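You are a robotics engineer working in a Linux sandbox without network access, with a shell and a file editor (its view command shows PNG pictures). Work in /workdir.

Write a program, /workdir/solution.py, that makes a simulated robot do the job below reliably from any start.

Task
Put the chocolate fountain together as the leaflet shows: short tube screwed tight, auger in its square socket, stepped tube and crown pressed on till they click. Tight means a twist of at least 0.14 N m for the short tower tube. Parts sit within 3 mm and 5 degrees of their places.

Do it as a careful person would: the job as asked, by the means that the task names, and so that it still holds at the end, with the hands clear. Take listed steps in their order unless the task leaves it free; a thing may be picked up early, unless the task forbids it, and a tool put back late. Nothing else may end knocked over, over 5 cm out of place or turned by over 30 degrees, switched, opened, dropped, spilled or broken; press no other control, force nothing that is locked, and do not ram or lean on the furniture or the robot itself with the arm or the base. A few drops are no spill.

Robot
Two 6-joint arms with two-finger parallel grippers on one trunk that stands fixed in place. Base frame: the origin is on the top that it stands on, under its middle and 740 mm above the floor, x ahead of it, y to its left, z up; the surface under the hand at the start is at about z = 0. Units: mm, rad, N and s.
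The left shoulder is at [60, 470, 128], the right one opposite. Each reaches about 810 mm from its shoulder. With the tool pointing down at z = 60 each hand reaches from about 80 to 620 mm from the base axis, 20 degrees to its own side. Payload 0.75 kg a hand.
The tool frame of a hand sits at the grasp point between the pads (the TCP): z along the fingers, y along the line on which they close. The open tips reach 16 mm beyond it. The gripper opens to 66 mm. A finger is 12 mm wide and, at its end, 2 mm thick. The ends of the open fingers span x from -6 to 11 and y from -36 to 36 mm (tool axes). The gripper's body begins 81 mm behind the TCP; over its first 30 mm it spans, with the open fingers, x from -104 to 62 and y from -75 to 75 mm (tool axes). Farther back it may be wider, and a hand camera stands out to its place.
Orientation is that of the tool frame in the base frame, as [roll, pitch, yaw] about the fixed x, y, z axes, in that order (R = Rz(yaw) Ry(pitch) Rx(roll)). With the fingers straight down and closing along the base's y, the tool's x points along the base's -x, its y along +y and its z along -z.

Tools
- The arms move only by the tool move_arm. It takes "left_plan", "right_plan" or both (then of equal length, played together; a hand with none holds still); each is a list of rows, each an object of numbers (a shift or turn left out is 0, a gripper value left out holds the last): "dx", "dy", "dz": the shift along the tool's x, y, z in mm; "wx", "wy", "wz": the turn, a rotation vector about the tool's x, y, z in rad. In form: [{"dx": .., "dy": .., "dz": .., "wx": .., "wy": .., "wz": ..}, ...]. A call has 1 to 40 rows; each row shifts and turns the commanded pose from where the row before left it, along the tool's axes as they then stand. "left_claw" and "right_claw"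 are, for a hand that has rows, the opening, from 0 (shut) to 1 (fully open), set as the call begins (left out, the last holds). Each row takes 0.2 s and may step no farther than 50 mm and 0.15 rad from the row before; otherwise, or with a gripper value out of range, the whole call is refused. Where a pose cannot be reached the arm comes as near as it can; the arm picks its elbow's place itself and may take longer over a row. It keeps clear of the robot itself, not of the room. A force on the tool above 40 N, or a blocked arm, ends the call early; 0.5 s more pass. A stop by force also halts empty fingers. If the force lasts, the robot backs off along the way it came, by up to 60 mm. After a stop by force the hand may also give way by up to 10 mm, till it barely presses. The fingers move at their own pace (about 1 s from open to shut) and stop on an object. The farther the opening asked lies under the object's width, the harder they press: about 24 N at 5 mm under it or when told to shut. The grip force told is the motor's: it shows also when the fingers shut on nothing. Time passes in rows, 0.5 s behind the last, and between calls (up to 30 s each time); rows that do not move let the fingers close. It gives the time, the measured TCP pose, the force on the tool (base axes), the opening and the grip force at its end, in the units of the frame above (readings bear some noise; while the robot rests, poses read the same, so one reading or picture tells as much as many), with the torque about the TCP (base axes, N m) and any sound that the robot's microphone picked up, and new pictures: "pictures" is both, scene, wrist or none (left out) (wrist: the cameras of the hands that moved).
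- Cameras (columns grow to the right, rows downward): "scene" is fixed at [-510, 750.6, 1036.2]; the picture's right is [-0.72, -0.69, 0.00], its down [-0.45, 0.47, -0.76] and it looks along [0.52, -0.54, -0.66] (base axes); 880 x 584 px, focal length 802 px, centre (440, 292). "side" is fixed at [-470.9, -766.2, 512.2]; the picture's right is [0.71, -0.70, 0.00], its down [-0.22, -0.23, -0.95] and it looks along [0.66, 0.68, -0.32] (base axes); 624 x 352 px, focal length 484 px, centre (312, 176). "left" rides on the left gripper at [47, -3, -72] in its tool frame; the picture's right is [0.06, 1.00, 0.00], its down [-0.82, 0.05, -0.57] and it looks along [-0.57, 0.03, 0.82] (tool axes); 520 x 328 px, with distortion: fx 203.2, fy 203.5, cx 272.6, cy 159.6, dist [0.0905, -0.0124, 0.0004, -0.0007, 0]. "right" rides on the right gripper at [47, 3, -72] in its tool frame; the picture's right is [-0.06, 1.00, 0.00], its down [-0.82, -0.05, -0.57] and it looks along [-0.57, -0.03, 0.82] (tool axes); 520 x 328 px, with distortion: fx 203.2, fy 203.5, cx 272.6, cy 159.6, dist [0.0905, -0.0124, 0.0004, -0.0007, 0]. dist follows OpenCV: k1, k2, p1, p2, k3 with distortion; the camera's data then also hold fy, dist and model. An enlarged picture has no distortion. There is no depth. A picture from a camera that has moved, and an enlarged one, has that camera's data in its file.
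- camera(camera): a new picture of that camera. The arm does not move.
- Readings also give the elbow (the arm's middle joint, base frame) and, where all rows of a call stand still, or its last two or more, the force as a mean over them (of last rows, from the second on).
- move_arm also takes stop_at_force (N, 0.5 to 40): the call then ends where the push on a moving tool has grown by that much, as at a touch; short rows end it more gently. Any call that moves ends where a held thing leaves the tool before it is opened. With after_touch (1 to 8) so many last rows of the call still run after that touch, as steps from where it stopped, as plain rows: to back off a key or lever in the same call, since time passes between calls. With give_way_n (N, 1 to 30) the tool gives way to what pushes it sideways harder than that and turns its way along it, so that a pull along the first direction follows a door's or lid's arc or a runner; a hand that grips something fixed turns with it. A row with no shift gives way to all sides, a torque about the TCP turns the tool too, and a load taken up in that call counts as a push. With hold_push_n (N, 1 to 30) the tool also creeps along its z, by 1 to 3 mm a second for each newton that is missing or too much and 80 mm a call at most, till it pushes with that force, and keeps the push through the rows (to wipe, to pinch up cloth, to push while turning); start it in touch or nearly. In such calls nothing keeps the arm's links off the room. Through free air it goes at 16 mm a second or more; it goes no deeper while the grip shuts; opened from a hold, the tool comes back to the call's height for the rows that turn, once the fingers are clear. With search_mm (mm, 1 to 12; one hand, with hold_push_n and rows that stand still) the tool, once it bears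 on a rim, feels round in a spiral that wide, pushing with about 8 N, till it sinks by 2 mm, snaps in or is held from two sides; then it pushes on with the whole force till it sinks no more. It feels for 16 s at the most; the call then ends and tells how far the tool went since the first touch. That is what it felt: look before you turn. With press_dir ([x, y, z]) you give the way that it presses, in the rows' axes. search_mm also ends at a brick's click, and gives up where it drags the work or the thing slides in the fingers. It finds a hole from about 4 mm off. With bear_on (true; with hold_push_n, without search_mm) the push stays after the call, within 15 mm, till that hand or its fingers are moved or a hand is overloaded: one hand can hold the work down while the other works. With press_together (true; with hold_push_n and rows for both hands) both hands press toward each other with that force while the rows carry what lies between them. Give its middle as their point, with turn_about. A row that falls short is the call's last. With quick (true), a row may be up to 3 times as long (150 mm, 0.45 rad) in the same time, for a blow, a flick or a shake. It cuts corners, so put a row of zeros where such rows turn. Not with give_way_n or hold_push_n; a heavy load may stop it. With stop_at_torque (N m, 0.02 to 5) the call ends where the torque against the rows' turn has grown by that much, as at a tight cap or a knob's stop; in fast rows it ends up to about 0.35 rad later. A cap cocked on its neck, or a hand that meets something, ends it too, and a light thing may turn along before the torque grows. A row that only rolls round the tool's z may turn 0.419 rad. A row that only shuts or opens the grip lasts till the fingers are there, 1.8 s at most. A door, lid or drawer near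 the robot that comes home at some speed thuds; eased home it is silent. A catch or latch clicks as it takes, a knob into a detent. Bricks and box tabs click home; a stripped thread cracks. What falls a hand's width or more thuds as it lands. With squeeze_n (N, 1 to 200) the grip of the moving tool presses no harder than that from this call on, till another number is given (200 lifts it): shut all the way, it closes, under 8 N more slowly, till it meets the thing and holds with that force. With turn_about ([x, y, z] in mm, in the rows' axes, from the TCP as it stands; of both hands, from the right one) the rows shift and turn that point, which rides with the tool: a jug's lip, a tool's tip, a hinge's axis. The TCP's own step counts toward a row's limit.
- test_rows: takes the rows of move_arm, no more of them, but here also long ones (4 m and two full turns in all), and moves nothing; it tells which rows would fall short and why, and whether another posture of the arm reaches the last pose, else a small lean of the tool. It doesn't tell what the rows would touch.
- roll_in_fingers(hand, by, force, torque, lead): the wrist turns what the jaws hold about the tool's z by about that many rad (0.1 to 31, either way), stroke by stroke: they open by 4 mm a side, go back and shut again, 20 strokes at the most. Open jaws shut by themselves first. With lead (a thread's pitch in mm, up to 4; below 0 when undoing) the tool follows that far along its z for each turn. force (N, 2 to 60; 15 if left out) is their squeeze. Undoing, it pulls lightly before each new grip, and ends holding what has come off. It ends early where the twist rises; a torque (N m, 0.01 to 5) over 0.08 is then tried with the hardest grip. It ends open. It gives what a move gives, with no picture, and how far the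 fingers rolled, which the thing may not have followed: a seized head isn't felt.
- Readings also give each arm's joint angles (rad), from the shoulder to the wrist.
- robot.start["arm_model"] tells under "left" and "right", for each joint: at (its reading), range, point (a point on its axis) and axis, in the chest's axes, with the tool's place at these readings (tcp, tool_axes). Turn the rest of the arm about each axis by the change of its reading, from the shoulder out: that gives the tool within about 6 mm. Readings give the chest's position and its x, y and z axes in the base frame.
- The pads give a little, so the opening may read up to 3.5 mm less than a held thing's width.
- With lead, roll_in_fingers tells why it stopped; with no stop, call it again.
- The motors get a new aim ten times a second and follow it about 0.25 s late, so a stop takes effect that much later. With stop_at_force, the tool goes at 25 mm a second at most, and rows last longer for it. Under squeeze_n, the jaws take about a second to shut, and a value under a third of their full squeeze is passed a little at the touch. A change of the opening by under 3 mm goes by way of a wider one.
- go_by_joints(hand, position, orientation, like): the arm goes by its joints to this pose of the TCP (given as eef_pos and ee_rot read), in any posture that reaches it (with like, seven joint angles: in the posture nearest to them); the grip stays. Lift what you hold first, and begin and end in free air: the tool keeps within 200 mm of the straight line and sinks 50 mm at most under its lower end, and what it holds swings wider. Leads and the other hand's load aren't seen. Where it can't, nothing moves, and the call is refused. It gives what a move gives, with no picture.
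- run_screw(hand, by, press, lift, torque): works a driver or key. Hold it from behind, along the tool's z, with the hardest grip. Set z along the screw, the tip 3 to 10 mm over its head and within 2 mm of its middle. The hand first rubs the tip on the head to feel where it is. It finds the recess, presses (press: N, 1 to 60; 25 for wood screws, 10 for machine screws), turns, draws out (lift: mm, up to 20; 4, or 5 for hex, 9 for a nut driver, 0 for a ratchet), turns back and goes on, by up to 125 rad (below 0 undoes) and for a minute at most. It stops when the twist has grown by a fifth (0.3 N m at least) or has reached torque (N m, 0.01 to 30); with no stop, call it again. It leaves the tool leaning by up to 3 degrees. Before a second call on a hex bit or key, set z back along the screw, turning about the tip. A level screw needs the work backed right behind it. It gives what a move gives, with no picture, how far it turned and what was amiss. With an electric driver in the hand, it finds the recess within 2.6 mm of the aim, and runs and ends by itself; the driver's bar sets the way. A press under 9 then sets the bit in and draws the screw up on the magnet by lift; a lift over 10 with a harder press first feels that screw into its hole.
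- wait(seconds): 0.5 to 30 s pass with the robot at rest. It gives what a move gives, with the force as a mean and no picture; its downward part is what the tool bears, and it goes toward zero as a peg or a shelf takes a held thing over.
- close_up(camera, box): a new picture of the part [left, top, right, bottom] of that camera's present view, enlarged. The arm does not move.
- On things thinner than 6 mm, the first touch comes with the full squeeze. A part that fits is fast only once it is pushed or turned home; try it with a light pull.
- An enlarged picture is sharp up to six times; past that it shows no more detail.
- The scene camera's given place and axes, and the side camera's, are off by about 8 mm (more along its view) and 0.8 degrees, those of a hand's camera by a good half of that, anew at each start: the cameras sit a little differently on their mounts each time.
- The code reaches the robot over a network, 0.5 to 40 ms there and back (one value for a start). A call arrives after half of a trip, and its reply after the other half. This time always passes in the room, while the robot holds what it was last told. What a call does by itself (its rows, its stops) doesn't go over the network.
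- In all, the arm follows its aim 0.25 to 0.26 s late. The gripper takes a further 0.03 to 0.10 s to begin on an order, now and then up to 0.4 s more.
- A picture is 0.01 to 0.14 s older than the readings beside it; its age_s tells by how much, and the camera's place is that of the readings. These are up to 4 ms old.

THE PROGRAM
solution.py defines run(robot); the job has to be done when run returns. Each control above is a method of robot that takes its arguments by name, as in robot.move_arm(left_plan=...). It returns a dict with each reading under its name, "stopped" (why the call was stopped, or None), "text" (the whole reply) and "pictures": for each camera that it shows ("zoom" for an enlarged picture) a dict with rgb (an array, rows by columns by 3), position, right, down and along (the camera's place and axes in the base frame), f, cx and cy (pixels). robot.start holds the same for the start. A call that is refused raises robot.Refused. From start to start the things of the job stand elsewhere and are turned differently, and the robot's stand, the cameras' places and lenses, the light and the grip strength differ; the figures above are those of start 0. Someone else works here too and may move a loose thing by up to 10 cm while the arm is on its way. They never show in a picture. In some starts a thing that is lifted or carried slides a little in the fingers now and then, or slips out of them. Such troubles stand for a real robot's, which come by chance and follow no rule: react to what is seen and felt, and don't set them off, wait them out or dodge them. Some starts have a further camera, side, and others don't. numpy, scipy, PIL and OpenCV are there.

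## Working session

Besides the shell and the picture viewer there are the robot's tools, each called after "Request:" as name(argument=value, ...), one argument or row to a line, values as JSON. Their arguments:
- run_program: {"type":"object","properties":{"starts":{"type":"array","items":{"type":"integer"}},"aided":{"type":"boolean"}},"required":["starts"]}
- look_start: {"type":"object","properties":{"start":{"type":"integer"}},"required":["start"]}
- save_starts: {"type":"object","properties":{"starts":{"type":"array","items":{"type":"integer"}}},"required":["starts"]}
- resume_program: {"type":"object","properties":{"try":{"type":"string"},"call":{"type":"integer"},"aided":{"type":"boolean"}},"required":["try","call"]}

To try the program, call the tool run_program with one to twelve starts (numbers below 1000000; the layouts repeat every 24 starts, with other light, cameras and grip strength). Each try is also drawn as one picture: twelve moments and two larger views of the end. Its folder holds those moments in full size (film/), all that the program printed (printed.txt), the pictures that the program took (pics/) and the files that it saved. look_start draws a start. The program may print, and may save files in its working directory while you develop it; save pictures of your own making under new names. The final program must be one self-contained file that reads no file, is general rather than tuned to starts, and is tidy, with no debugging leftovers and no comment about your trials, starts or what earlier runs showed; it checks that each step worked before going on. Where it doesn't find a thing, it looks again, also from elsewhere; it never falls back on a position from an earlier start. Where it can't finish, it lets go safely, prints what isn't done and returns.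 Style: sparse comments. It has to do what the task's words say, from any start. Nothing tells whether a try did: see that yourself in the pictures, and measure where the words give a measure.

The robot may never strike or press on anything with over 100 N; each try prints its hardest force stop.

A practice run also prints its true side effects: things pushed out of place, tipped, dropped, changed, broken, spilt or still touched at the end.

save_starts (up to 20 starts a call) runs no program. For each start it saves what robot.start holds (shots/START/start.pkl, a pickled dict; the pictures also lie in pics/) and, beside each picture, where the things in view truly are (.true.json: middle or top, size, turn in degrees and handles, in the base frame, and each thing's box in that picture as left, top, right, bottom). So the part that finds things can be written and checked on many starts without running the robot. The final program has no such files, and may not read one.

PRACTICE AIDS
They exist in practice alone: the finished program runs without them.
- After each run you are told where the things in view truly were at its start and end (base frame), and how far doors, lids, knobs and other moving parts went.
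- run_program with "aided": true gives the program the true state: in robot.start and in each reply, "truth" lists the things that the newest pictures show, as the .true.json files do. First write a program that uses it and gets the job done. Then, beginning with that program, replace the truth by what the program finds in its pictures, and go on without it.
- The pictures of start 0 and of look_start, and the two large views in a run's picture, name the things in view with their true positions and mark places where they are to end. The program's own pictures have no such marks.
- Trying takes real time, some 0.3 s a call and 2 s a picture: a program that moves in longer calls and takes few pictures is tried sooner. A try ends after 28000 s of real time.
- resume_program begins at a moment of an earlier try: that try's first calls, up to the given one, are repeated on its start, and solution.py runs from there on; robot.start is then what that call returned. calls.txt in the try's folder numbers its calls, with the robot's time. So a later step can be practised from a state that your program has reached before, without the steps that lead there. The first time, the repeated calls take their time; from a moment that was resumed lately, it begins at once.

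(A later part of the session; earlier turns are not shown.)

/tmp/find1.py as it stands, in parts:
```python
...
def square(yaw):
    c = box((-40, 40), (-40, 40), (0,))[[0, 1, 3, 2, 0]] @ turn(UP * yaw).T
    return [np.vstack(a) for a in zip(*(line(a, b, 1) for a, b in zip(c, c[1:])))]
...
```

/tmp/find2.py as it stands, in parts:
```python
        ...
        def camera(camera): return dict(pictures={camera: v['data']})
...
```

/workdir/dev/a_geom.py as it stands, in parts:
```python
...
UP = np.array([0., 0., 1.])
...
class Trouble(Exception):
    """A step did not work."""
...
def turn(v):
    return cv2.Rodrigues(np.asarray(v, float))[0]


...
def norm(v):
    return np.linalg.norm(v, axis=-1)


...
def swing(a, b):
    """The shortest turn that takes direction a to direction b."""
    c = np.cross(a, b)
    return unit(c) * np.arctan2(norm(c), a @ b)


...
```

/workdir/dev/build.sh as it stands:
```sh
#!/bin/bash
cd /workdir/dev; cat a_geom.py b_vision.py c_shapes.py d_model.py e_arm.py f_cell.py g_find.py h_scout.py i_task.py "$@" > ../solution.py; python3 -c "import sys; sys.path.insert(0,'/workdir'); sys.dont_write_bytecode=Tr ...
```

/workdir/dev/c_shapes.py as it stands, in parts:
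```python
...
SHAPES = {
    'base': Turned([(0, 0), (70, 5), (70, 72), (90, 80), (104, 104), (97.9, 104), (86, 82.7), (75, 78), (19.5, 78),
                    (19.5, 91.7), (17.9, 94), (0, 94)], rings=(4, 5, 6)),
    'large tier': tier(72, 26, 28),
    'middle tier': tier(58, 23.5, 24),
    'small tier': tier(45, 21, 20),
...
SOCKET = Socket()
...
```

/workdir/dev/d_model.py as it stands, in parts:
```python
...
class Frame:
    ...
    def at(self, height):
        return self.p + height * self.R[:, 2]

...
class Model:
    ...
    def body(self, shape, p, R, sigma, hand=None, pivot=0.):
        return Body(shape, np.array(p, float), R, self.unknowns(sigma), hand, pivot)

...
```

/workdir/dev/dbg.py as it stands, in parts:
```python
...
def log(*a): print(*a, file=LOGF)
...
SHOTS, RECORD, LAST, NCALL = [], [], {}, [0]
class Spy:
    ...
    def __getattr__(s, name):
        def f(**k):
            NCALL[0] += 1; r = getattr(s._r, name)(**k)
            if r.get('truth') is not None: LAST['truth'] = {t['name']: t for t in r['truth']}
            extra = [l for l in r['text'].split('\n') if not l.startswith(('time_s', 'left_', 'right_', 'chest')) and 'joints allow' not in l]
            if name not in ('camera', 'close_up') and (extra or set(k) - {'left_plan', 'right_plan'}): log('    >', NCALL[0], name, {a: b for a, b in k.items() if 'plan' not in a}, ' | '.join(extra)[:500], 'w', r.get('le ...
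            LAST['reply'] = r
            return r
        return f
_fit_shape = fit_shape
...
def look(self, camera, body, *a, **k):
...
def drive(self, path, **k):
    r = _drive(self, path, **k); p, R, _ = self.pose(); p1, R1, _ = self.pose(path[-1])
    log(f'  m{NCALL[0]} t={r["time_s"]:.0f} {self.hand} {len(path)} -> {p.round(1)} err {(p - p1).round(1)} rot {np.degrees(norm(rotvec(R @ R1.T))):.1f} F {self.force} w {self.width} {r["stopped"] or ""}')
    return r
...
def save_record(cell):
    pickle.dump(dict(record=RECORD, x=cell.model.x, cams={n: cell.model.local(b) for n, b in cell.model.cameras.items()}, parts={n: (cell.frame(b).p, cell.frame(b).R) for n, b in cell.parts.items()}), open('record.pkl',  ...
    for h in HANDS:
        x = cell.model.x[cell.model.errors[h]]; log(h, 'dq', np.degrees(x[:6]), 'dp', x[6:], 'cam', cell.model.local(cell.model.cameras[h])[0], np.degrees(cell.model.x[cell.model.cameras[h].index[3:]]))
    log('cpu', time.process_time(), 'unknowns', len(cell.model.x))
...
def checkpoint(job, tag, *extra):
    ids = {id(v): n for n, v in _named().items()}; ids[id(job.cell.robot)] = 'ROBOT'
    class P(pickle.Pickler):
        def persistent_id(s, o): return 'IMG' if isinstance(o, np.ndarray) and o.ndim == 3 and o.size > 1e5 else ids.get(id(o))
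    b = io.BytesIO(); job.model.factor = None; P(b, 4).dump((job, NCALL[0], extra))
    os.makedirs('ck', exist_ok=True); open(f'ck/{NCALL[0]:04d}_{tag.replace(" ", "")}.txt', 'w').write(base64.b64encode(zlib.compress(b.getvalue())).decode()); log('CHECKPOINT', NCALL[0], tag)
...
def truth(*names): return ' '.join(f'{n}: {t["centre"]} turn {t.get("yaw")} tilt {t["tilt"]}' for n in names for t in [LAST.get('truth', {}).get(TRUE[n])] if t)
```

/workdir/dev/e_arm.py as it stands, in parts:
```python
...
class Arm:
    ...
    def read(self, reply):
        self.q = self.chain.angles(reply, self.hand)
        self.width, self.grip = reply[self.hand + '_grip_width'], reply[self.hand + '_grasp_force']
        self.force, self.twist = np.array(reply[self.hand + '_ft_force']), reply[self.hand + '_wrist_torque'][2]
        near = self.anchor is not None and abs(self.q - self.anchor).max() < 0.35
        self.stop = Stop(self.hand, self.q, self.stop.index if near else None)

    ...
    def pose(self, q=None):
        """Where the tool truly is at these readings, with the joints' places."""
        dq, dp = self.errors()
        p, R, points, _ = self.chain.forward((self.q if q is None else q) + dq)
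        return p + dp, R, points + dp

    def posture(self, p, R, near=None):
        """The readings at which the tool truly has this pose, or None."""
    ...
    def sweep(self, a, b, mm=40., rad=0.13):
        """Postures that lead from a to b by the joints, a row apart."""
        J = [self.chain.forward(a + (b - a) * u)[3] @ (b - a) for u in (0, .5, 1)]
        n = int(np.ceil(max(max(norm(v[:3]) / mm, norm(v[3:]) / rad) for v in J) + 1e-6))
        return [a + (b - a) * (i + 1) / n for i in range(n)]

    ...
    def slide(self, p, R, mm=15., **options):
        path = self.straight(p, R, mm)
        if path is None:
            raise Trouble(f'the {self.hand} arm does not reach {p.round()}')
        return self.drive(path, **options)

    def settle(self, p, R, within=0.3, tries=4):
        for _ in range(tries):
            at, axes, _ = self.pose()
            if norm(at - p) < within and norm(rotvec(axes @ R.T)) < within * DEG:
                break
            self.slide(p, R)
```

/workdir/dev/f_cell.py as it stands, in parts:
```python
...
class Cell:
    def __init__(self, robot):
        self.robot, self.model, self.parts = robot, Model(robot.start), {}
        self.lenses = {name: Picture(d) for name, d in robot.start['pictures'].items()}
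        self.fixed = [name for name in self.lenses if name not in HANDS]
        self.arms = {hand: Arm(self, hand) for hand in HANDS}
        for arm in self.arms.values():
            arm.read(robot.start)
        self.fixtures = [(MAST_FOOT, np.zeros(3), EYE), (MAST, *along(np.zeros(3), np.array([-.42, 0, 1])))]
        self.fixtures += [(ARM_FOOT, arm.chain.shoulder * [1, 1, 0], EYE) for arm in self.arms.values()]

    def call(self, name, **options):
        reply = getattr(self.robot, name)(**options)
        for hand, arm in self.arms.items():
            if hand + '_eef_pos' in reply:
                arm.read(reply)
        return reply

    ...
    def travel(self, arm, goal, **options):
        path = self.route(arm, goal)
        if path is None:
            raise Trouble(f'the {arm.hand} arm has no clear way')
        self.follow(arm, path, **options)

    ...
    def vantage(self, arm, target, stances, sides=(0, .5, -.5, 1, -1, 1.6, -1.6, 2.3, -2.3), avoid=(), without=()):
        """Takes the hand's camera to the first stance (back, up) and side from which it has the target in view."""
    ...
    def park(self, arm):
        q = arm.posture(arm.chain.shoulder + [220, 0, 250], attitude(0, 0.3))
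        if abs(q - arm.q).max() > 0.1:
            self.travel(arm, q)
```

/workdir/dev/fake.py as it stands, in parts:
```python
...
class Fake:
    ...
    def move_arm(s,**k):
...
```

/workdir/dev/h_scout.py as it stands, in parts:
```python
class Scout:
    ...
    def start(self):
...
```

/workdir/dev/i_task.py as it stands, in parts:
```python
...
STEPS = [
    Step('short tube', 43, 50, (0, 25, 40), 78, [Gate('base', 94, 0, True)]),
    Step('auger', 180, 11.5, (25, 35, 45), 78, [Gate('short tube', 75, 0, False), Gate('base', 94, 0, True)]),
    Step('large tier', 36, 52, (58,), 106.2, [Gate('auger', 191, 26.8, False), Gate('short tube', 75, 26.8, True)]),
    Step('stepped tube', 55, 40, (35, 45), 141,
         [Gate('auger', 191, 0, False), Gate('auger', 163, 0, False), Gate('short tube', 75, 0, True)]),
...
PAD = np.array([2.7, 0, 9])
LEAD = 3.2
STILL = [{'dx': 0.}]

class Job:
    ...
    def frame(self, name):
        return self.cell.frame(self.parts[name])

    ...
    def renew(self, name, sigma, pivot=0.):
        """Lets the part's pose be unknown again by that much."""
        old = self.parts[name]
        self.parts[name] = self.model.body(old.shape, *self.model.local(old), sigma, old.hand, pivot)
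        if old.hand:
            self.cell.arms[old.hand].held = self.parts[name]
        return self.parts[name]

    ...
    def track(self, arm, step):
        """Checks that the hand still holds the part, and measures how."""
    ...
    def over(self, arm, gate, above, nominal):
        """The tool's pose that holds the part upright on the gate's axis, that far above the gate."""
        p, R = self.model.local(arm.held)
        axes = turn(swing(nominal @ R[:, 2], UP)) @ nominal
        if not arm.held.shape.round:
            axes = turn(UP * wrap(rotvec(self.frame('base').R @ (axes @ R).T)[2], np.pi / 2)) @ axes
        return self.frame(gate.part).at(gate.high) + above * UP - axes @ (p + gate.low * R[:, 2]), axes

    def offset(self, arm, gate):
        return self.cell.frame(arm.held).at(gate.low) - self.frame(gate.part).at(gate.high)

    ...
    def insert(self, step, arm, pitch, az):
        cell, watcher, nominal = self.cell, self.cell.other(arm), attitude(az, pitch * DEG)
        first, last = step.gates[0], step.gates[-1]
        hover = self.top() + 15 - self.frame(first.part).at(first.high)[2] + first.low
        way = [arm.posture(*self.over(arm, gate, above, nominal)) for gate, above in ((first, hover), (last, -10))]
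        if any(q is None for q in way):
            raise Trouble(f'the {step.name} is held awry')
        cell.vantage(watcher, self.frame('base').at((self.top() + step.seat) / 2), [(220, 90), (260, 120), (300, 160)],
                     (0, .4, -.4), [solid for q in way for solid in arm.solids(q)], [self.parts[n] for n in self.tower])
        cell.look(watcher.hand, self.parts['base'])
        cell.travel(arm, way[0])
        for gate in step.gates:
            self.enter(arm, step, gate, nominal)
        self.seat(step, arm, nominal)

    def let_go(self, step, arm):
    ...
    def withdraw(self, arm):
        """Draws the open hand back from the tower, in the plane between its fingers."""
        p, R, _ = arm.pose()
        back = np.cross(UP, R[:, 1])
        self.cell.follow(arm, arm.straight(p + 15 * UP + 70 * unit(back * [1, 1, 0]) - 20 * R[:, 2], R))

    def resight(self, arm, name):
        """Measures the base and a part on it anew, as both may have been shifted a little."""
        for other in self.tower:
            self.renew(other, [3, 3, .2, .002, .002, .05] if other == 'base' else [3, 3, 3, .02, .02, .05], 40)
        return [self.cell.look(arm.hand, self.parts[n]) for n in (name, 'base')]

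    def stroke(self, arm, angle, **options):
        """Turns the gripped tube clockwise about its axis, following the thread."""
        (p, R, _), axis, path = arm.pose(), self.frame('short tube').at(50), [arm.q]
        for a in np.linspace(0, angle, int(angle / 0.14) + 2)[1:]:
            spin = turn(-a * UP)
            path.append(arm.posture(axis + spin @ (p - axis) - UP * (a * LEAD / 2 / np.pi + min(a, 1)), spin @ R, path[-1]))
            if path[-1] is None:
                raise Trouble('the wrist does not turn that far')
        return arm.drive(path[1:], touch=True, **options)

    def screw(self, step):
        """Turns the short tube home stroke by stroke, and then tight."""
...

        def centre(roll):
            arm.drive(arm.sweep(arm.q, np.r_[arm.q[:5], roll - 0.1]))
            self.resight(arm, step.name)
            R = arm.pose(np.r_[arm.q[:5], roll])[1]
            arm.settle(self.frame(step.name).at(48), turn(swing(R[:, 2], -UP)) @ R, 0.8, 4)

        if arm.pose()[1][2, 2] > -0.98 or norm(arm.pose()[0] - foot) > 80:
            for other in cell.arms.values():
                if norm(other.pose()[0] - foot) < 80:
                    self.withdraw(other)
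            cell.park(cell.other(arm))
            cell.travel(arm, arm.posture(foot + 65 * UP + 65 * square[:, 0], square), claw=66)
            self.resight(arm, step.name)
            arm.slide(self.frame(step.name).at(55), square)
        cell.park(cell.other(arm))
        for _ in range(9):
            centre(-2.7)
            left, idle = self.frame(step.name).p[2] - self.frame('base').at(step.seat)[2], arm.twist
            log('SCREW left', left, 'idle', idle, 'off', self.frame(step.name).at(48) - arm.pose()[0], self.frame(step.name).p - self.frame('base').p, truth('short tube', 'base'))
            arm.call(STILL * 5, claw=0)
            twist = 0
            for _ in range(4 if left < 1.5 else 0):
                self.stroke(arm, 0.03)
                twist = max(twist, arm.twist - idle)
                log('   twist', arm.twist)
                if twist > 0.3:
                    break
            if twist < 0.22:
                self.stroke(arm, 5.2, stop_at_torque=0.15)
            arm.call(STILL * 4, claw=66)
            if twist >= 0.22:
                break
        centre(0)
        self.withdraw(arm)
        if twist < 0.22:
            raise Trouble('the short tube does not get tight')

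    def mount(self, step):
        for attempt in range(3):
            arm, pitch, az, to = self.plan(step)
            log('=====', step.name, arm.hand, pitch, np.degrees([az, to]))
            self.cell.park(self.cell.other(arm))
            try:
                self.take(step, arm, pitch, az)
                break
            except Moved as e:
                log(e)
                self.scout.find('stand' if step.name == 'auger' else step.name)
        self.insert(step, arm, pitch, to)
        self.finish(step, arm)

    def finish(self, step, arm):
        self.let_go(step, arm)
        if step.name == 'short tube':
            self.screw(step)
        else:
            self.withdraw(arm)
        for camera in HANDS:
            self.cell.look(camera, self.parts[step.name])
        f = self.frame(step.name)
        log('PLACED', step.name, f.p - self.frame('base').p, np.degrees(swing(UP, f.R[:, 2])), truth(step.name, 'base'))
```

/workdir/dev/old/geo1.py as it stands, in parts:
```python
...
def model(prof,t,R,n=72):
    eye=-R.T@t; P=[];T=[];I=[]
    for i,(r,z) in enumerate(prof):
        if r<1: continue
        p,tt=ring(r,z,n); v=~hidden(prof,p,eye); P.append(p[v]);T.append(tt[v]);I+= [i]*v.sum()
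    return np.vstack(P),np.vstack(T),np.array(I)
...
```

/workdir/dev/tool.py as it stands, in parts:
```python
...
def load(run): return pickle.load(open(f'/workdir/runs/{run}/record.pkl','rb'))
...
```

View /tmp/m.png

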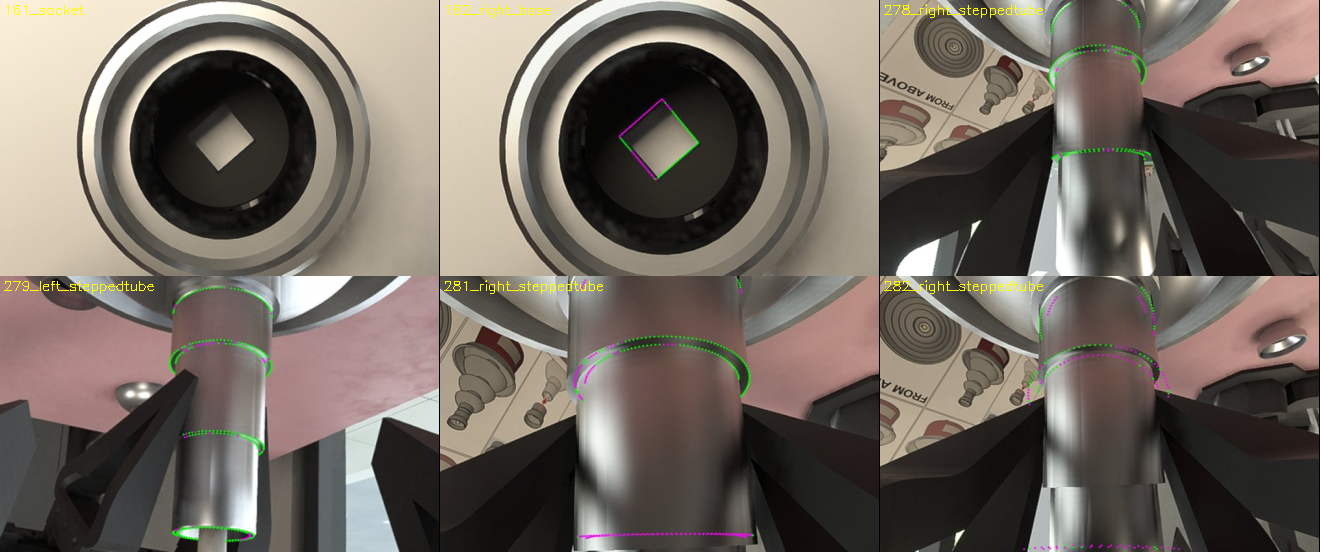

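```bash
cd /workdir/dev; python3 - <<'EOF'
s=open('i_task.py').read()
a=s.index("    def resight(self"); b=s.index("    def stroke(self")
s=s[:a]+'''    def resight(self, camera, mm=10.):
        """Measures the base anew, as it may have been shifted; the tower goes with it."""
        old = self.frame('base')
        if not self.cell.look(camera, self.renew('base', [mm, mm, .2, .002, .002, .2])):
            return False
        by = (self.frame('base').p - old.p) * [1, 1, 0]
        for name in self.tower[1:]:
            f = self.frame(name)
            self.parts[name] = self.model.body(SHAPES[name], f.p + by, f.R, [1, 1, 1, .01, .01, .05])
        return True

'''+s[b:]
a=s.index("        def centre(roll)"); b=s.index("    def mount(self")
s=s[:a]+'''        def centre(roll):
            arm.drive(arm.sweep(arm.q, np.r_[arm.q[:5], roll - 0.15]))
            idle = arm.drive([arm.q + [0, 0, 0, 0, 0, 0.1]])[arm.hand + '_wrist_torque'][2]
            if not (self.resight(arm.hand) and cell.look(arm.hand, self.renew(step.name, [2, 2, 4, .02, .02, .01], 40))):
                raise Trouble('the short tube does not show on the base')
            R = arm.pose(np.r_[arm.q[:5], roll])[1]
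            arm.settle(self.frame(step.name).at(48), turn(swing(R[:, 2], -UP)) @ R, 0.8, 4)
            return idle

        if arm.pose()[1][2, 2] > -0.98 or norm(arm.pose()[0] - foot) > 80:
            for other in cell.arms.values():
                if norm(other.pose()[0] - foot) < 80:
                    self.withdraw(other)
            cell.park(cell.other(arm))
            cell.travel(arm, arm.posture(foot + 65 * UP + 65 * square[:, 0], square), claw=66)
            self.resight(arm.hand)
            arm.slide(self.frame(step.name).at(55), square)
        cell.park(cell.other(arm))
        tight = False
        for _ in range(9):
            idle = centre(-2.7)
            left = self.frame(step.name).p[2] - self.frame('base').at(step.seat)[2]
            log('SCREW left', left, 'idle', idle, 'off', self.frame(step.name).at(48) - arm.pose()[0], self.frame(step.name).p - self.frame('base').p, truth('short tube', 'base'))
            arm.call(STILL * 5, claw=0)
            if left > 1:
                self.stroke(arm, min((left - 0.6) * 2 * np.pi / LEAD, 5.2), stop_at_torque=0.15)
            for _ in range(30 if left <= 1 else 0):
                self.stroke(arm, 0.08)
                log('   twist', arm.twist)
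                tight = arm.twist - idle > 0.25
                if tight:
                    break
            arm.call(STILL * 4, claw=66)
            if tight:
                break
        centre(0)
        self.withdraw(arm)
        if not tight:
            raise Trouble('the short tube does not get tight')

    def seat(self, step, arm, nominal):
        """Lowers the part to its seat and presses, a little harder each time."""
        gate = step.gates[-1]
        for push in 2, 4, 7, 10:
            depth = self.frame('base').at(step.seat + gate.low)[2] - self.frame(gate.part).at(gate.high)[2]
            arm.slide(*self.over(arm, gate, depth - push, nominal), 4, touch=True)
            self.track(arm, step)
            log('SEAT', push, self.offset(arm, gate) - depth * UP, self.cell.snaps, truth(step.name))
            if self.offset(arm, gate)[2] - depth < 1.5 and (self.cell.snaps or step.name not in SNAPPING):
                return
        raise Trouble(f'the {step.name} does not go home')

'''+s[b:]
s=s.replace("        self.seat(step, arm, nominal)\n","        if step.name != 'short tube':\n            self.seat(step, arm, nominal)\n")
s=s.replace("        cell.look(watcher.hand, self.parts['base'])\n","        self.resight(watcher.hand)\n        cell.snaps = 0\n")
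s=s.replace("LEAD = 3.2\n","SNAPPING = ('stepped tube', 'crown')\nLEAD = 3.2\n").replace("106.2","107")
s=s.replace("""            self.screw(step)
""","""            self.screw(step)
            if self.cell.vantage(arm, self.frame('base').at(94), [(5, 200), (15, 200), (25, 200)], without=[self.parts[n] for n in self.tower]):
                self.cell.look(arm.hand, self.parts['base'], SOCKET, np.arange(4) * np.pi / 8)
""")
open('i_task.py','w').write(s)
s=open('f_cell.py').read()
s=s.replace("""        reply = getattr(self.robot, name)(**options)
""","""        reply = getattr(self.robot, name)(**options)
        self.snaps += any(sound in str(reply.get('heard')) for sound in ('snap', 'click'))
""").replace("self.robot, self.model, self.parts = robot, Model(robot.start), {}","self.robot, self.model, self.parts, self.snaps = robot, Model(robot.start), {}, 0")
open('f_cell.py','w').write(s)
s=open('dbg.py').read()
s=s.replace("            LAST['reply'] = r\n","            LAST['reply'] = r\n            if 'heard' in r['text']: log('   HEARD', repr(r.get('heard')))\n")
open('dbg.py','w').write(s)
EOF
cat > x11.py <<'EOF'


def run(robot):
    job = Job(Spy(robot))
    try:
        job.scout.start()
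        for step in STEPS:
            job.cell.arms['left'].call(STILL); checkpoint(job, 'before ' + step.name); job.mount(step)
    except Exception as e: log(traceback.format_exc()); print(repr(e))
    finally: save_record(job.cell)
EOF
./build.sh dbg.py x11.py
```

```text
(no output)
```

Request:
run_program(
  starts=[0,1],
  aided=true,
)

```text
start 0: the program ran to its end; ended at 369 s after 244 calls; force stops 0; side effects: cf large is still touched; picture: runs/014_start0/film.png
truly, at the start (base frame, mm): fountain auger middle [132.0, -268.0, 101.0], turned -108.0 degrees; large fountain tier middle [355.0, 213.0, 21.0], turned 3.0 degrees; middle fountain tier middle [275.0, -200.0, 19.0], turned -163.0 degrees; small fountain tier middle [431.0, -436.0, 17.0], turned 7.0 degrees; short tower tube middle [445.0, -221.0, 38.0], turned 94.0 degrees; stepped tower tube middle [112.0, -58.0, 56.0], turned -27.0 degrees; fountain crown middle [95.0, 254.0, 16.0], turned 42.0 degrees; fountain base middle [300.0, 0.0, 52.0], turned -90.0 degrees; fountain leaflet middle [562.0, 207.0, 133.0], turned -92.0 degrees; auger stand middle [132.0, -268.0, 11.0], turned -108.0 degrees
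truly, at the end (base frame, mm): fountain auger middle [300.0, 0.0, 174.0], turned -91.0 degrees; large fountain tier middle [293.0, 174.0, 57.0], turned 2.0 degrees; middle fountain tier middle [275.0, -200.0, 19.0], turned -163.0 degrees; small fountain tier middle [431.0, -436.0, 17.0], turned 7.0 degrees; short tower tube middle [300.0, 0.0, 116.0], turned -55.0 degrees; stepped tower tube middle [112.0, -58.0, 56.0], turned -27.0 degrees; fountain crown middle [95.0, 254.0, 16.0], turned 42.0 degrees; fountain base middle [300.0, 0.0, 52.0], turned -90.0 degrees; fountain leaflet middle [562.0, 207.0, 133.0], turned -92.0 degrees; auger stand middle [132.0, -270.0, 11.0], turned -109.0 degrees
Trouble('the left arm has no clear way')

start 1: the program ran to its end; ended at 647 s after 437 calls; force stops 0; side effects: cf crown is still touched; picture: runs/014_start1/film.png
truly, at the start (base frame, mm): fountain auger middle [159.0, -334.0, 101.0], turned -114.0 degrees; large fountain tier middle [347.0, 222.0, 21.0], turned -44.0 degrees; middle fountain tier middle [519.0, -161.0, 19.0], turned 16.0 degrees; small fountain tier middle [304.0, -304.0, 17.0], turned 10.0 degrees; short tower tube middle [90.0, -203.0, 38.0], turned -126.0 degrees; stepped tower tube middle [147.0, 256.0, 56.0], turned 92.0 degrees; fountain crown middle [294.0, 397.0, 16.0], turned 128.0 degrees; fountain base middle [300.0, 0.0, 52.0], turned -90.0 degrees; auger stand middle [159.0, -334.0, 11.0], turned -114.0 degrees; fountain leaflet middle [585.0, 317.0, 133.0], turned -91.0 degrees
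truly, at the end (base frame, mm): fountain auger middle [300.0, 0.0, 174.0], turned -95.0 degrees; large fountain tier middle [300.0, 0.0, 128.0], turned -16.0 degrees; middle fountain tier middle [300.0, 1.0, 174.0], turned 60.0 degrees; small fountain tier middle [299.0, 0.0, 214.0], turned 128.0 degrees; short tower tube middle [300.0, 0.0, 116.0], turned 28.0 degrees; stepped tower tube middle [300.0, 0.0, 197.0], turned 17.0 degrees; fountain crown middle [300.0, 1.0, 257.0], turned -9.0 degrees; fountain base middle [300.0, 0.0, 52.0], turned -90.0 degrees; auger stand middle [159.0, -335.0, 11.0], turned -114.0 degrees
Trouble('the crown does not go home')
```

```bash
cd /workdir/runs; cat > ../dev/lg.sh <<'EOF'
#!/bin/bash
# lg.sh RUN : compact log
sed 's/ tilt 0//g; s/moved //; s/; the commanded pose is now the measured one//; s/  */ /g' /workdir/runs/$1/log.txt | grep -v '^ File\|^ [a-z~^]*[~^]'
EOF
chmod +x ../dev/lg.sh; ../dev/lg.sh 014_start0 | grep -E "=====|SCREW|twist|gate|SEAT|PLACED|HEARD|REJ" | cut -c1-170; ../dev/lg.sh 014_start0 | tail -22 | cut -c1-200; echo; ../dev/lg.sh 014_start1 | grep -E "=====|SCREW|gate|SEAT|PLACED|HEARD|REJ|cpu" | cut -c1-170
```

```text
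===== short tube right 0 [33.41 63.28]
gate Gate(part='base', high=94, low=0, tight=True) 0 [-0.45 0.08 1.5 ] -> [-0.07 -0.26 -8.6 ]
SCREW left 4.592055074107876 idle 0.1 off [ 0.64 -0.88 -2.22] [-0.06 -0.16 82.59] short tube: [300.0, 0.0, 120.0] turn 124.0 base: [300.0, 0.0, 52.0] turn -90.0
SCREW left 2.062030649825516 idle 0.15 off [1.25 0.33 0.55] [ 0.04 -0.27 80.06] short tube: [300.0, 0.0, 118.0] turn -174.0 base: [300.0, 0.0, 52.0] turn -90.0
SCREW left 0.7426547999026951 idle 0.16 off [-0.21 0.21 -0.26] [-0.06 -0.15 78.74] short tube: [300.0, 0.0, 116.0] turn 21.0 base: [300.0, 0.0, 52.0] turn -90.0
 twist 0.16
 twist 0.14
 twist 0.15
 twist 0.12
 twist 0.18
 twist 0.2
 twist 0.17
 twist 0.17
 twist 0.17
 twist 0.18
 twist 0.16
 twist 0.19
 twist 0.25
 twist 0.29
 twist 0.26
 twist 0.32
 twist 0.39
 twist 0.42
PLACED short tube [ 0.12 0.21 78.09] [ 0.05 0.09 -0. ] short tube: [300.0, 0.0, 116.0] turn -55.0 base: [300.0, 0.0, 52.0] turn -90.0
===== auger right 35 [45.44 63.3 ]
gate Gate(part='short tube', high=75, low=0, tight=False) 0 [ 1.08 -0.05 3.96] -> [ 0.37 -0.84 -8.24]
gate Gate(part='base', high=94, low=0, tight=True) 0 [ 0.05 -0.07 2.71] -> [-0.77 -0.38 -3.88]
SEAT 2 [ 0.57 -0.32 -0.3 ] 0 auger: [300.0, 0.0, 174.0] turn -91.0
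PLACED auger [ 0.53 0.41 77.3 ] [-0.16 -0.06 0. ] auger: [300.0, 0.0, 174.0] turn -91.0 base: [300.0, 0.0, 52.0] turn -90.0
===== large tier left 58 [-123.04 -108.31]
 look 224 left large tier d=126 q=0.06 n=502 [-0.3 1.64 1.37] 0.1deg REJECTED | true [293.0, 173.0, 21.0] off [59.3 39. 0. ]
 look 225 left large tier d=126 q=0.13 n=392 [-25.91 -2.52 21.76] 1.3deg REJECTED | true [293.0, 173.0, 21.0] off [59.3 39. 0. ]
===== large tier left 58 [-138.06 -108.31]
 > 234 move_arm {'left_claw': 1.0} w 66.0 66.0
 m234 t=358 left 17 -> [294.5 177.4 79.3] err [-0.2 1.4 -4.8] rot 0.9 F [-2.8 1.1 2.1] w 66.0 
 look 235 left large tier d=124 q=0.61 n=512 [-0.01 0.05 -0.82] 0.3deg chi 1 | true [293.0, 173.0, 21.0] off [-2.7 -0.9 0. ]
 m236 t=359 left 1 -> [295.3 176.1 73.3] err [ 0.4 -0.2 1.3] rot 0.1 F [ 2.2 -1.2 3.2] w 66.0 
 m237 t=360 left 2 -> [294.7 176.1 49.4] err [-0.2 -0.1 0.3] rot 0.2 F [ 2.3 -1.5 3.4] w 66.0 
 m238 t=361 left 1 -> [295.5 175.9 43.5] err [ 0.6 -0.3 0.4] rot 0.3 F [-1.2 1. 3.8] w 66.0 
 look 239 left large tier d=105 q=0.61 n=137 [-0.05 0.06 0.04] 0.1deg chi 1 | true [293.0, 173.0, 21.0] off [-2.7 -0.9 0. ]
 > 240 move_arm {'left_claw': 0.0} w 50.6 66.0
 m241 t=365 left 3 -> [294.1 176.9 81.2] err [-0.6 1.7 -5.3] rot 0.8 F [-2. -0.5 -8.4] w 50.6 
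 look 242 left large tier* d=104 q=0.62 n=126 [ 0.97 -0.06 -0.24] 0.2deg chi 0 | true [293.0, 175.0, 57.0] tilt 1 off [-2.4 -1.3 -0.5]
 m243 t=368 right 12 -> [ 229.7 -128.4 255.4] err [ 0.2 0.1 -7.3] rot 1.2 F [1.1 0.4 4.2] w 66.0 
 look 244 right base d=349 q=0.72 n=401 [-0.25 0.43 -0.45] 0.0deg chi 0 | true [300.0, 0.0, 52.0] off [-3.4 -1.4 0.1]
Traceback (most recent call last):
<run_path>.Trouble: the left arm has no clear way

left dq [-0.28 -0.08 -0.23 1.48 0.52 -4.37] dp [-0.97 0.84 -0.56] cam [ 50.26 -1.07 -75.06] [ 0.43 -0.14 0.05]
right dq [-0.53 0.06 -0. 1.29 2. 0.22] dp [ 1.73 -2.36 0.57] cam [ 44.03 -0.16 -63.46] [ 0.13 -0.04 0.24]
cpu 63.750120243 unknowns 534

===== short tube right 0 [77.56 63.37]
gate Gate(part='base', high=94, low=0, tight=True) 0 [ 0.36 -0.16 5.68] -> [-1.37 -0.22 -6.55]
SCREW left 4.6521251075489545 idle 0.1 off [ 0.31 0.39 -0.15] [ 0.27 -0.3 82.65] short tube: [300.0, 0.0, 120.0] turn -139.0 base: [300.0, 0.0, 52.0] turn -90.0
SCREW left 2.314275971607259 idle 0.09 off [ 0.1 -0.31 -0.29] [ 0.31 -0.14 80.31] short tube: [300.0, 0.0, 118.0] turn -76.0 base: [300.0, 0.0, 52.0] turn -90.0
SCREW left 0.6727828464706249 idle 0.1 off [-0.01 -0.19 -0.45] [ 0.25 -0.25 78.67] short tube: [300.0, 0.0, 116.0] turn 93.0 base: [300.0, 0.0, 52.0] turn -90.0
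PLACED short tube [ 0.09 0.24 78.31] [ 0.05 0.32 -0. ] short tube: [300.0, 0.0, 116.0] turn 28.0 base: [300.0, 0.0, 52.0] turn -90.0
===== auger right 35 [39.54 63.44]
gate Gate(part='short tube', high=75, low=0, tight=False) 0 [ 1.35 -0.38 3.74] -> [ 0.58 -0.03 -8.21]
gate Gate(part='base', high=94, low=0, tight=True) 0 [0.13 0.3 2.25] -> [-1.06 -0.06 -3.81]
SEAT 2 [-1.14 -0.57 4.32] 0 auger: [300.0, 0.0, 178.0] turn -97.0
SEAT 4 [-1.28 -0.57 3.02] 0 auger: [300.0, 0.0, 177.0] turn -97.0
SEAT 7 [-1.19 -0.08 -0.53] 0 auger: [300.0, 0.0, 174.0] turn -96.0
PLACED auger [ 0.33 0.15 77.71] [ 0. 0.05 -0. ] auger: [300.0, 0.0, 174.0] turn -96.0 base: [300.0, 0.0, 52.0] turn -90.0
===== large tier left 58 [-136.74 -108.55]
gate Gate(part='auger', high=191, low=26.8, tight=False) 0 [ 0.02 -0.03 4.02] -> [-0.15 0.65 -7.66]
gate Gate(part='short tube', high=75, low=26.8, tight=True) 0 [0.33 0.18 3.86] -> [ 0.47 -1.05 -0.79]
gate Gate(part='short tube', high=75, low=26.8, tight=True) 1 [ 0.35 -0.28 3.65] -> [-0.12 -0.96 -4.92]
SEAT 2 [-0.67 -0.52 1.64] 0 large tier: [300.0, 0.0, 129.0] turn -16.0 tilt 1
SEAT 4 [-0.38 -0.79 0.15] 0 large tier: [300.0, 0.0, 128.0] turn -16.0 tilt 1
PLACED large tier [ -0.16 -0.27 107.58] [ 0.13 -0.02 0. ] large tier: [300.0, 0.0, 128.0] turn -16.0 base: [300.0, 0.0, 52.0] turn -90.0
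===== stepped tube left 35 [-332.91 -48.68]
gate Gate(part='auger', high=191, low=0, tight=False) 0 [ 0.33 -0.52 2.11] -> [ 0.49 -0.03 -7.38]
gate Gate(part='auger', high=163, low=0, tight=False) 0 [0.55 0.01 4.7 ] -> [ 0.76 0.33 -7.39]
gate Gate(part='short tube', high=75, low=0, tight=True) 0 [-0.58 -0.13 2.6 ] -> [ 0.04 -1.19 -1.67]
gate Gate(part='short tube', high=75, low=0, tight=True) 1 [-0.19 -0.44 3.96] -> [-0.58 -0.47 -5.29]
SEAT 2 [ 0.06 -0.09 1.14] 0 stepped tube: [300.0, 0.0, 198.0] turn 17.0
SEAT 4 [-0.02 -0.44 0.99] 0 stepped tube: [300.0, 0.0, 198.0] turn 17.0
 HEARD 'snap'
SEAT 7 [ 0.24 -0.26 -0.02] 1 stepped tube: [300.0, 0.0, 197.0] turn 17.0
PLACED stepped tube [ 0.06 -0.22 141.2 ] [-0.03 -0.01 0. ] stepped tube: [300.0, 0.0, 197.0] turn 17.0 base: [300.0, 0.0, 52.0] turn -90.0
===== middle tier right 40 [-10.9 33.43]
gate Gate(part='auger', high=191, low=22.8, tight=False) 0 [0.89 0.76 2.93] -> [ 0.47 -0.06 -8.36]
gate Gate(part='stepped tube', high=112, low=22.8, tight=False) 0 [-0.97 0.33 5.32] -> [ 0.13 -0.23 -8.75]
gate Gate(part='stepped tube', high=74, low=22.8, tight=True) 0 [0.3 0.24 4.91] -> [ 0.19 0.33 -8.08]
SEAT 2 [0.3 0.61 1.21] 0 middle tier: [300.0, 1.0, 174.0] turn 60.0
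PLACED middle tier [ 0.55 0.44 155.44] [-0.12 0.02 0. ] middle tier: [300.0, 1.0, 174.0] turn 59.0 base: [300.0, 0.0, 52.0] turn -90.0
===== small tier right 25 [-55.32 63.4 ]
gate Gate(part='auger', high=191, low=18.8, tight=False) 0 [-0.09 0.59 2.76] -> [-0.08 0.44 -9.32]
gate Gate(part='stepped tube', high=112, low=18.8, tight=True) 0 [0.32 0.3 4.58] -> [ 0.01 -0.1 -7.71]
SEAT 2 [-0.19 0.01 1.48] 0 small tier: [300.0, 0.0, 214.0] turn 128.0 tilt 1
PLACED small tier [ -1.15 -0.35 197.2 ] [ 0.12 -0.01 0. ] small tier: [300.0, 0.0, 214.0] turn 128.0 base: [300.0, 0.0, 52.0] turn -90.0
===== crown left 25 [-286.88 -63.54]
gate Gate(part='auger', high=191, low=0, tight=False) 0 [ 0.37 -1.23 3.21] -> [ 0.94 -1.14 -9.41]
gate Gate(part='stepped tube', high=112, low=0, tight=True) 0 [-0.15 -0.37 2.45] -> [ 0.46 -0.47 -6.9 ]
SEAT 2 [ 0.52 -0.06 3.02] 0 crown: [300.0, 1.0, 258.0] turn -9.0 tilt 1
 HEARD 'snap, pop'
SEAT 4 [0.1 0.03 1.92] 1 crown: [300.0, 0.0, 257.0] turn -9.0
SEAT 7 [-0.06 0.11 1.93] 1 crown: [300.0, 0.0, 257.0] turn -9.0
SEAT 10 [-0.15 0.45 2.13] 1 crown: [300.0, 1.0, 257.0] turn -9.0
cpu 140.690225561 unknowns 1008
```

View /workdir/runs/014_start1/film.png

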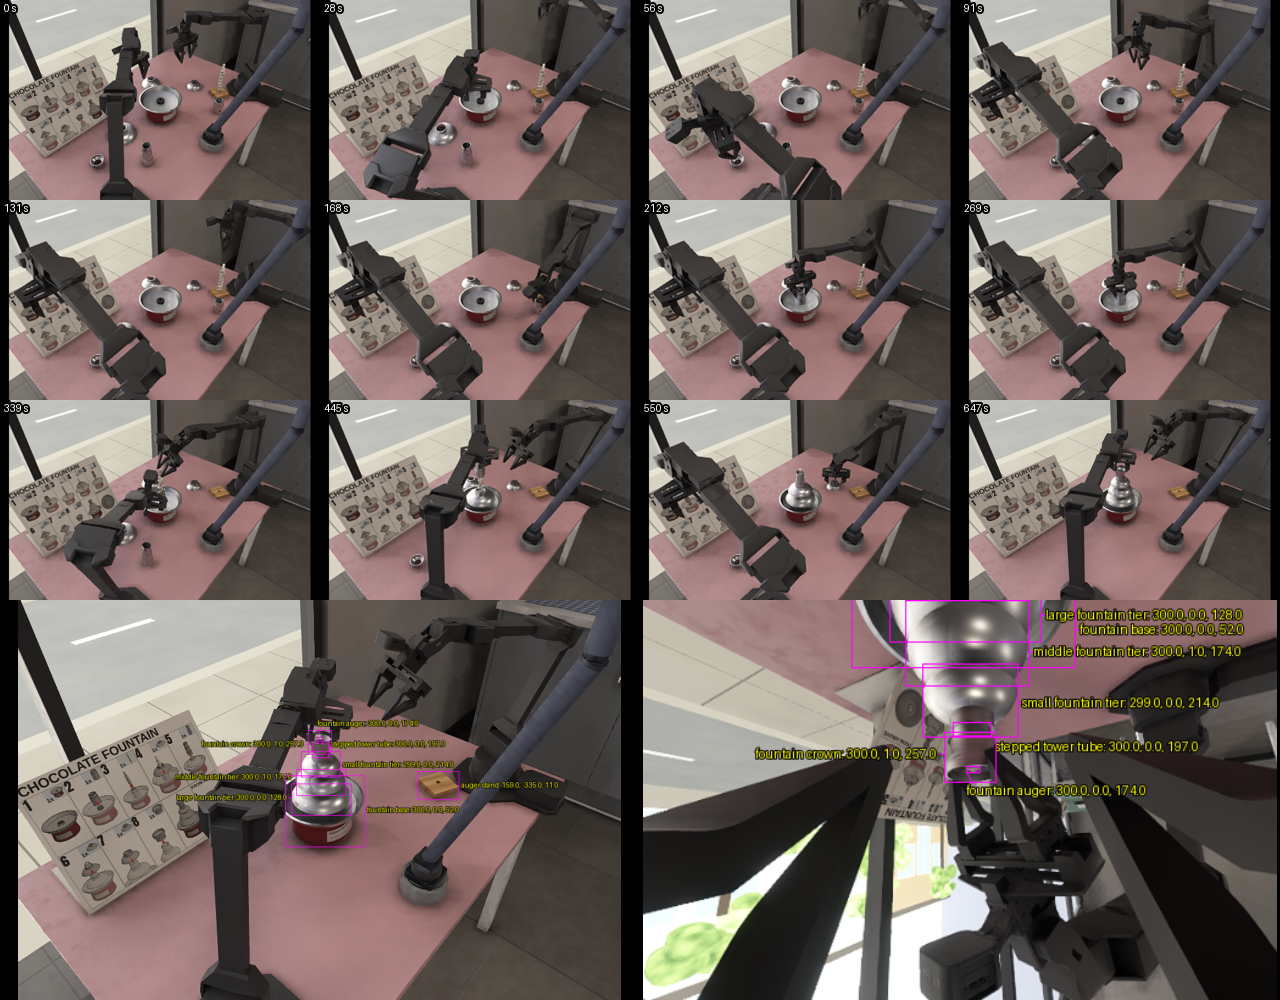

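```bash
cd /workdir/runs; ../dev/lg.sh 014_start1 | tail -42 | cut -c1-200 | head -32; cat 014_start1/printed.txt; cat /workdir/shots/0/pics/*scene*.true.json | python3 -c "
import json,sys; d=json.load(sys.stdin); print(d.keys()); print([ {k:v for k,v in t.items() if k not in ('box',)} for t in d['things']][5:])"
```

```text
 m414 t=622 left 1 -> [293.8 -3.4 309.2] err [ 0.2 -1.6 -4. ] rot 0.3 F [ 6.8 -17.9 10.2] w 52.8 
 look 415 left crown* d=118 q=0.66 n=537 [ 0.02 -0.11 -0.1 ] 0.1deg chi 0 | true [302.0, 0.0, 291.0] off [-7.6 -3.5 -0.5]
 look 416 right crown* d=229 q=0.75 n=325 [-1.51 1.26 0.98] 0.2deg chi 2 | true [302.0, 0.0, 291.0] off [-6.7 -3.2 0. ]
 look 417 right auger d=342 q=0.57 n=49 [ 0.5 0.07 -0.02] 0.1deg chi 0 | true [300.0, 0.0, 174.0] off [-5.9 -2.2 -0.9]
 look 418 left auger d=292 q=0.60 n=45 [-0.9 0.4 0.25] 0.3deg chi 2 | true [300.0, 0.0, 174.0] off [-6.5 -2.9 -0.5]
 m419 t=627 left 1 -> [293.3 -4.1 306.8] err [ 0.5 -1.1 -0.8] rot 0.2 F [ 3.9 -9.8 4.1] w 52.8 
 m420 t=629 left 5 -> [293.9 -4.1 294.2] err [ 0.8 -0.7 -1.4] rot 0.3 F [ 7.5 -16.9 8.7] w 52.8 
gate Gate(part='auger', high=191, low=0, tight=False) 0 [ 0.37 -1.23 3.21] -> [ 0.94 -1.14 -9.41]
 m421 t=630 left 1 -> [294.2 -2.1 296.9] err [ 2.1 1.2 -1. ] rot 0.4 F [ 3.1 -5.3 -1.1] w 52.8 
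 look 422 left crown* d=118 q=0.67 n=537 [ 0. -0.02 0.01] 0.1deg chi 0 | true [301.0, 1.0, 279.0] off [-6.1 -3.2 -0.7]
 look 423 right crown* d=233 q=0.72 n=378 [ 0.69 -0.71 -0.49] 0.2deg chi 12 | true [301.0, 1.0, 279.0] off [-6.4 -3.3 -1. ]
 look 424 right stepped tube d=295 q=0.79 n=173 [-0.26 -0.89 -0.23] 0.3deg chi 0 | true [300.0, 0.0, 197.0] off [-7. -3.4 -0.4]
 look 425 left stepped tube d=221 q=0.56 n=108 [ 0.49 -0.18 -0.12] 0.2deg chi 1 | true [300.0, 0.0, 197.0] off [-6.7 -3.1 -0.6]
 m426 t=634 left 1 -> [292.6 -4.3 290.4] err [-0.3 -1.5 -0.8] rot 0.2 F [ 6.1 -16.4 7.1] w 52.8 
 m427 t=635 left 1 -> [293. -3.1 289.6] err [ 0.1 -0.3 -0.4] rot 0.4 F [ 6.7 -15.3 7.9] w 52.8 
 m428 t=637 left 5 -> [293.4 -3.2 280.1] err [ 0.3 -0.3 1. ] rot 0.1 F [ 7.1 -15.5 8.5] w 52.8 
 look 429 left crown* d=118 q=0.67 n=525 [ 0.13 0.17 -0.01] 0.1deg chi 0 | true [300.0, 0.0, 262.0] off [-6.1 -3.5 -0.5]
gate Gate(part='stepped tube', high=112, low=0, tight=True) 0 [-0.15 -0.37 2.45] -> [ 0.46 -0.47 -6.9 ]
 m430 t=640 left 3 -> [293.1 -2.4 276.8] err [0.4 0.4 5. ] rot 0.8 F [ 6.7 -14.9 7.5] w 52.8 
 look 431 left crown* d=118 q=0.66 n=521 [-0. -0. -0.01] 0.0deg chi 0 | true [300.0, 1.0, 258.0] tilt 1 off [-6.2 -3.9 0.1]
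SEAT 2 [ 0.52 -0.06 3.02] 0 crown: [300.0, 1.0, 258.0] turn -9.0 tilt 1
 > 432 move_arm {} heard: snap, pop w 52.8 65.8
 HEARD 'snap, pop'
 m432 t=642 left 2 -> [292.6 -2.7 275.6] err [-0.1 0.1 5.9] rot 0.8 F [ 3.3 -5.9 9.6] w 52.8 
 look 433 left crown* d=118 q=0.66 n=518 [ 0.03 -0.13 -0.26] 0.7deg chi 0 | true [300.0, 0.0, 257.0] off [-6.7 -3. 0. ]
SEAT 4 [0.1 0.03 1.92] 1 crown: [300.0, 0.0, 257.0] turn -9.0
 m434 t=644 left 3 -> [292.4 -2.3 275.6] err [-0.3 0.4 8.9] rot 1.2 F [ 3.1 -9.3 7. ] w 52.8 
 look 435 left crown* d=117 q=0.67 n=522 [ 0.05 -0.15 -0.3 ] 0.8deg chi 0 | true [300.0, 0.0, 257.0] off [-6.8 -2.9 0.1]
SEAT 7 [-0.06 0.11 1.93] 1 crown: [300.0, 0.0, 257.0] turn -9.0
 m436 t=647 left 3 -> [292.2 -1.7 275.8] err [-0.4 0.9 12.1] rot 1.8 F [ 1.8 -4.4 3.4] w 52.8 
 look 437 left crown* d=117 q=0.66 n=516 [ 0.08 -0.23 -0.49] 1.3deg chi 0 | true [300.0, 1.0, 257.0] off [-6.9 -3.5 0.3]
SEAT 10 [-0.15 0.45 2.13] 1 crown: [300.0, 1.0, 257.0] turn -9.0
Trouble('the crown does not go home')
dict_keys(['time_s', 'things'])
[{'name': 'stepped tower tube', 'centre': [112.0, -58.0, 56.0], 'size': [45.0, 45.0, 112.0], 'yaw': -27.0, 'tilt': 0, 'foot_top_z': [0.0, 112.0]}, {'name': 'fountain crown', 'centre': [95.0, 254.0, 16.0], 'size': [54.0, 54.0, 32.0], 'yaw': 42.0, 'tilt': 0, 'foot_top_z': [0.0, 32.0]}, {'name': 'fountain base', 'centre': [300.0, 0.0, 52.0], 'size': [208.0, 203.0, 104.0], 'yaw': -90.0, 'tilt': 0, 'foot_top_z': [0.0, 104.0]}, {'name': 'fountain leaflet', 'centre': [562.0, 207.0, 133.0], 'size': [420.0, 193.0, 265.0], 'yaw': -92.0, 'tilt': 0, 'foot_top_z': [0.0, 265.0]}, {'name': 'auger stand', 'centre': [132.0, -268.0, 11.0], 'size': [80.0, 80.0, 21.0], 'yaw': -108.0, 'tilt': 0, 'foot_top_z': [0.0, 21.0]}]
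```

```bash
cd /workdir/dev; cat > x9.py <<'EOF'


def run(robot):
    robot = Spy(robot); r = robot.move_arm(left_plan=STILL)
    def go(tag, d, n=1):
        R = Rotation.from_euler('xyz', LAST.get('mv', r)['left_ee_rot']).as_matrix(); v = R.T @ UP * d
        m = LAST['mv'] = robot.move_arm(left_plan=[dict(dx=v[0], dy=v[1], dz=v[2])] * n + STILL * 2); robot.camera(camera='scene')
        log(tag, m['left_eef_pos'], m['left_ft_force'], m.get('heard'), truth('crown', 'stepped tube', 'base'))
    for k in range(16): go('up', 2)
    for k in range(18): go('down', -2)
    for k in range(16): go('up', 2)
EOF
./build.sh dbg.py x9.py
```

```text
(no output)
```

Request:
resume_program(
  try="014_start1",
  call=433,
  aided=true,
)

```text
start 1: the program ran to its end; ended at 700 s after 101 calls; force stops 0; side effects: cf crown is still touched; picture: runs/015_start1/film.png
truly, at the start (base frame, mm): fountain auger middle [159.0, -334.0, 101.0], turned -114.0 degrees; large fountain tier middle [347.0, 222.0, 21.0], turned -44.0 degrees; middle fountain tier middle [519.0, -161.0, 19.0], turned 16.0 degrees; small fountain tier middle [304.0, -304.0, 17.0], turned 10.0 degrees; short tower tube middle [90.0, -203.0, 38.0], turned -126.0 degrees; stepped tower tube middle [147.0, 256.0, 56.0], turned 92.0 degrees; fountain crown middle [294.0, 397.0, 16.0], turned 128.0 degrees; fountain base middle [300.0, 0.0, 52.0], turned -90.0 degrees; auger stand middle [159.0, -334.0, 11.0], turned -114.0 degrees; fountain leaflet middle [585.0, 317.0, 133.0], turned -91.0 degrees
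truly, at the end (base frame, mm): fountain auger middle [300.0, 0.0, 174.0], turned -90.0 degrees; large fountain tier middle [300.0, 0.0, 128.0], turned -16.0 degrees; middle fountain tier middle [300.0, -1.0, 190.0], turned 59.0 degrees; small fountain tier middle [299.0, 0.0, 230.0], turned 127.0 degrees; short tower tube middle [300.0, 0.0, 116.0], turned 28.0 degrees; stepped tower tube middle [299.0, 0.0, 213.0], turned 16.0 degrees; fountain crown middle [298.0, 2.0, 273.0], turned -10.0 degrees; fountain base middle [300.0, 0.0, 52.0], turned -90.0 degrees; auger stand middle [159.0, -335.0, 11.0], turned -114.0 degrees
```

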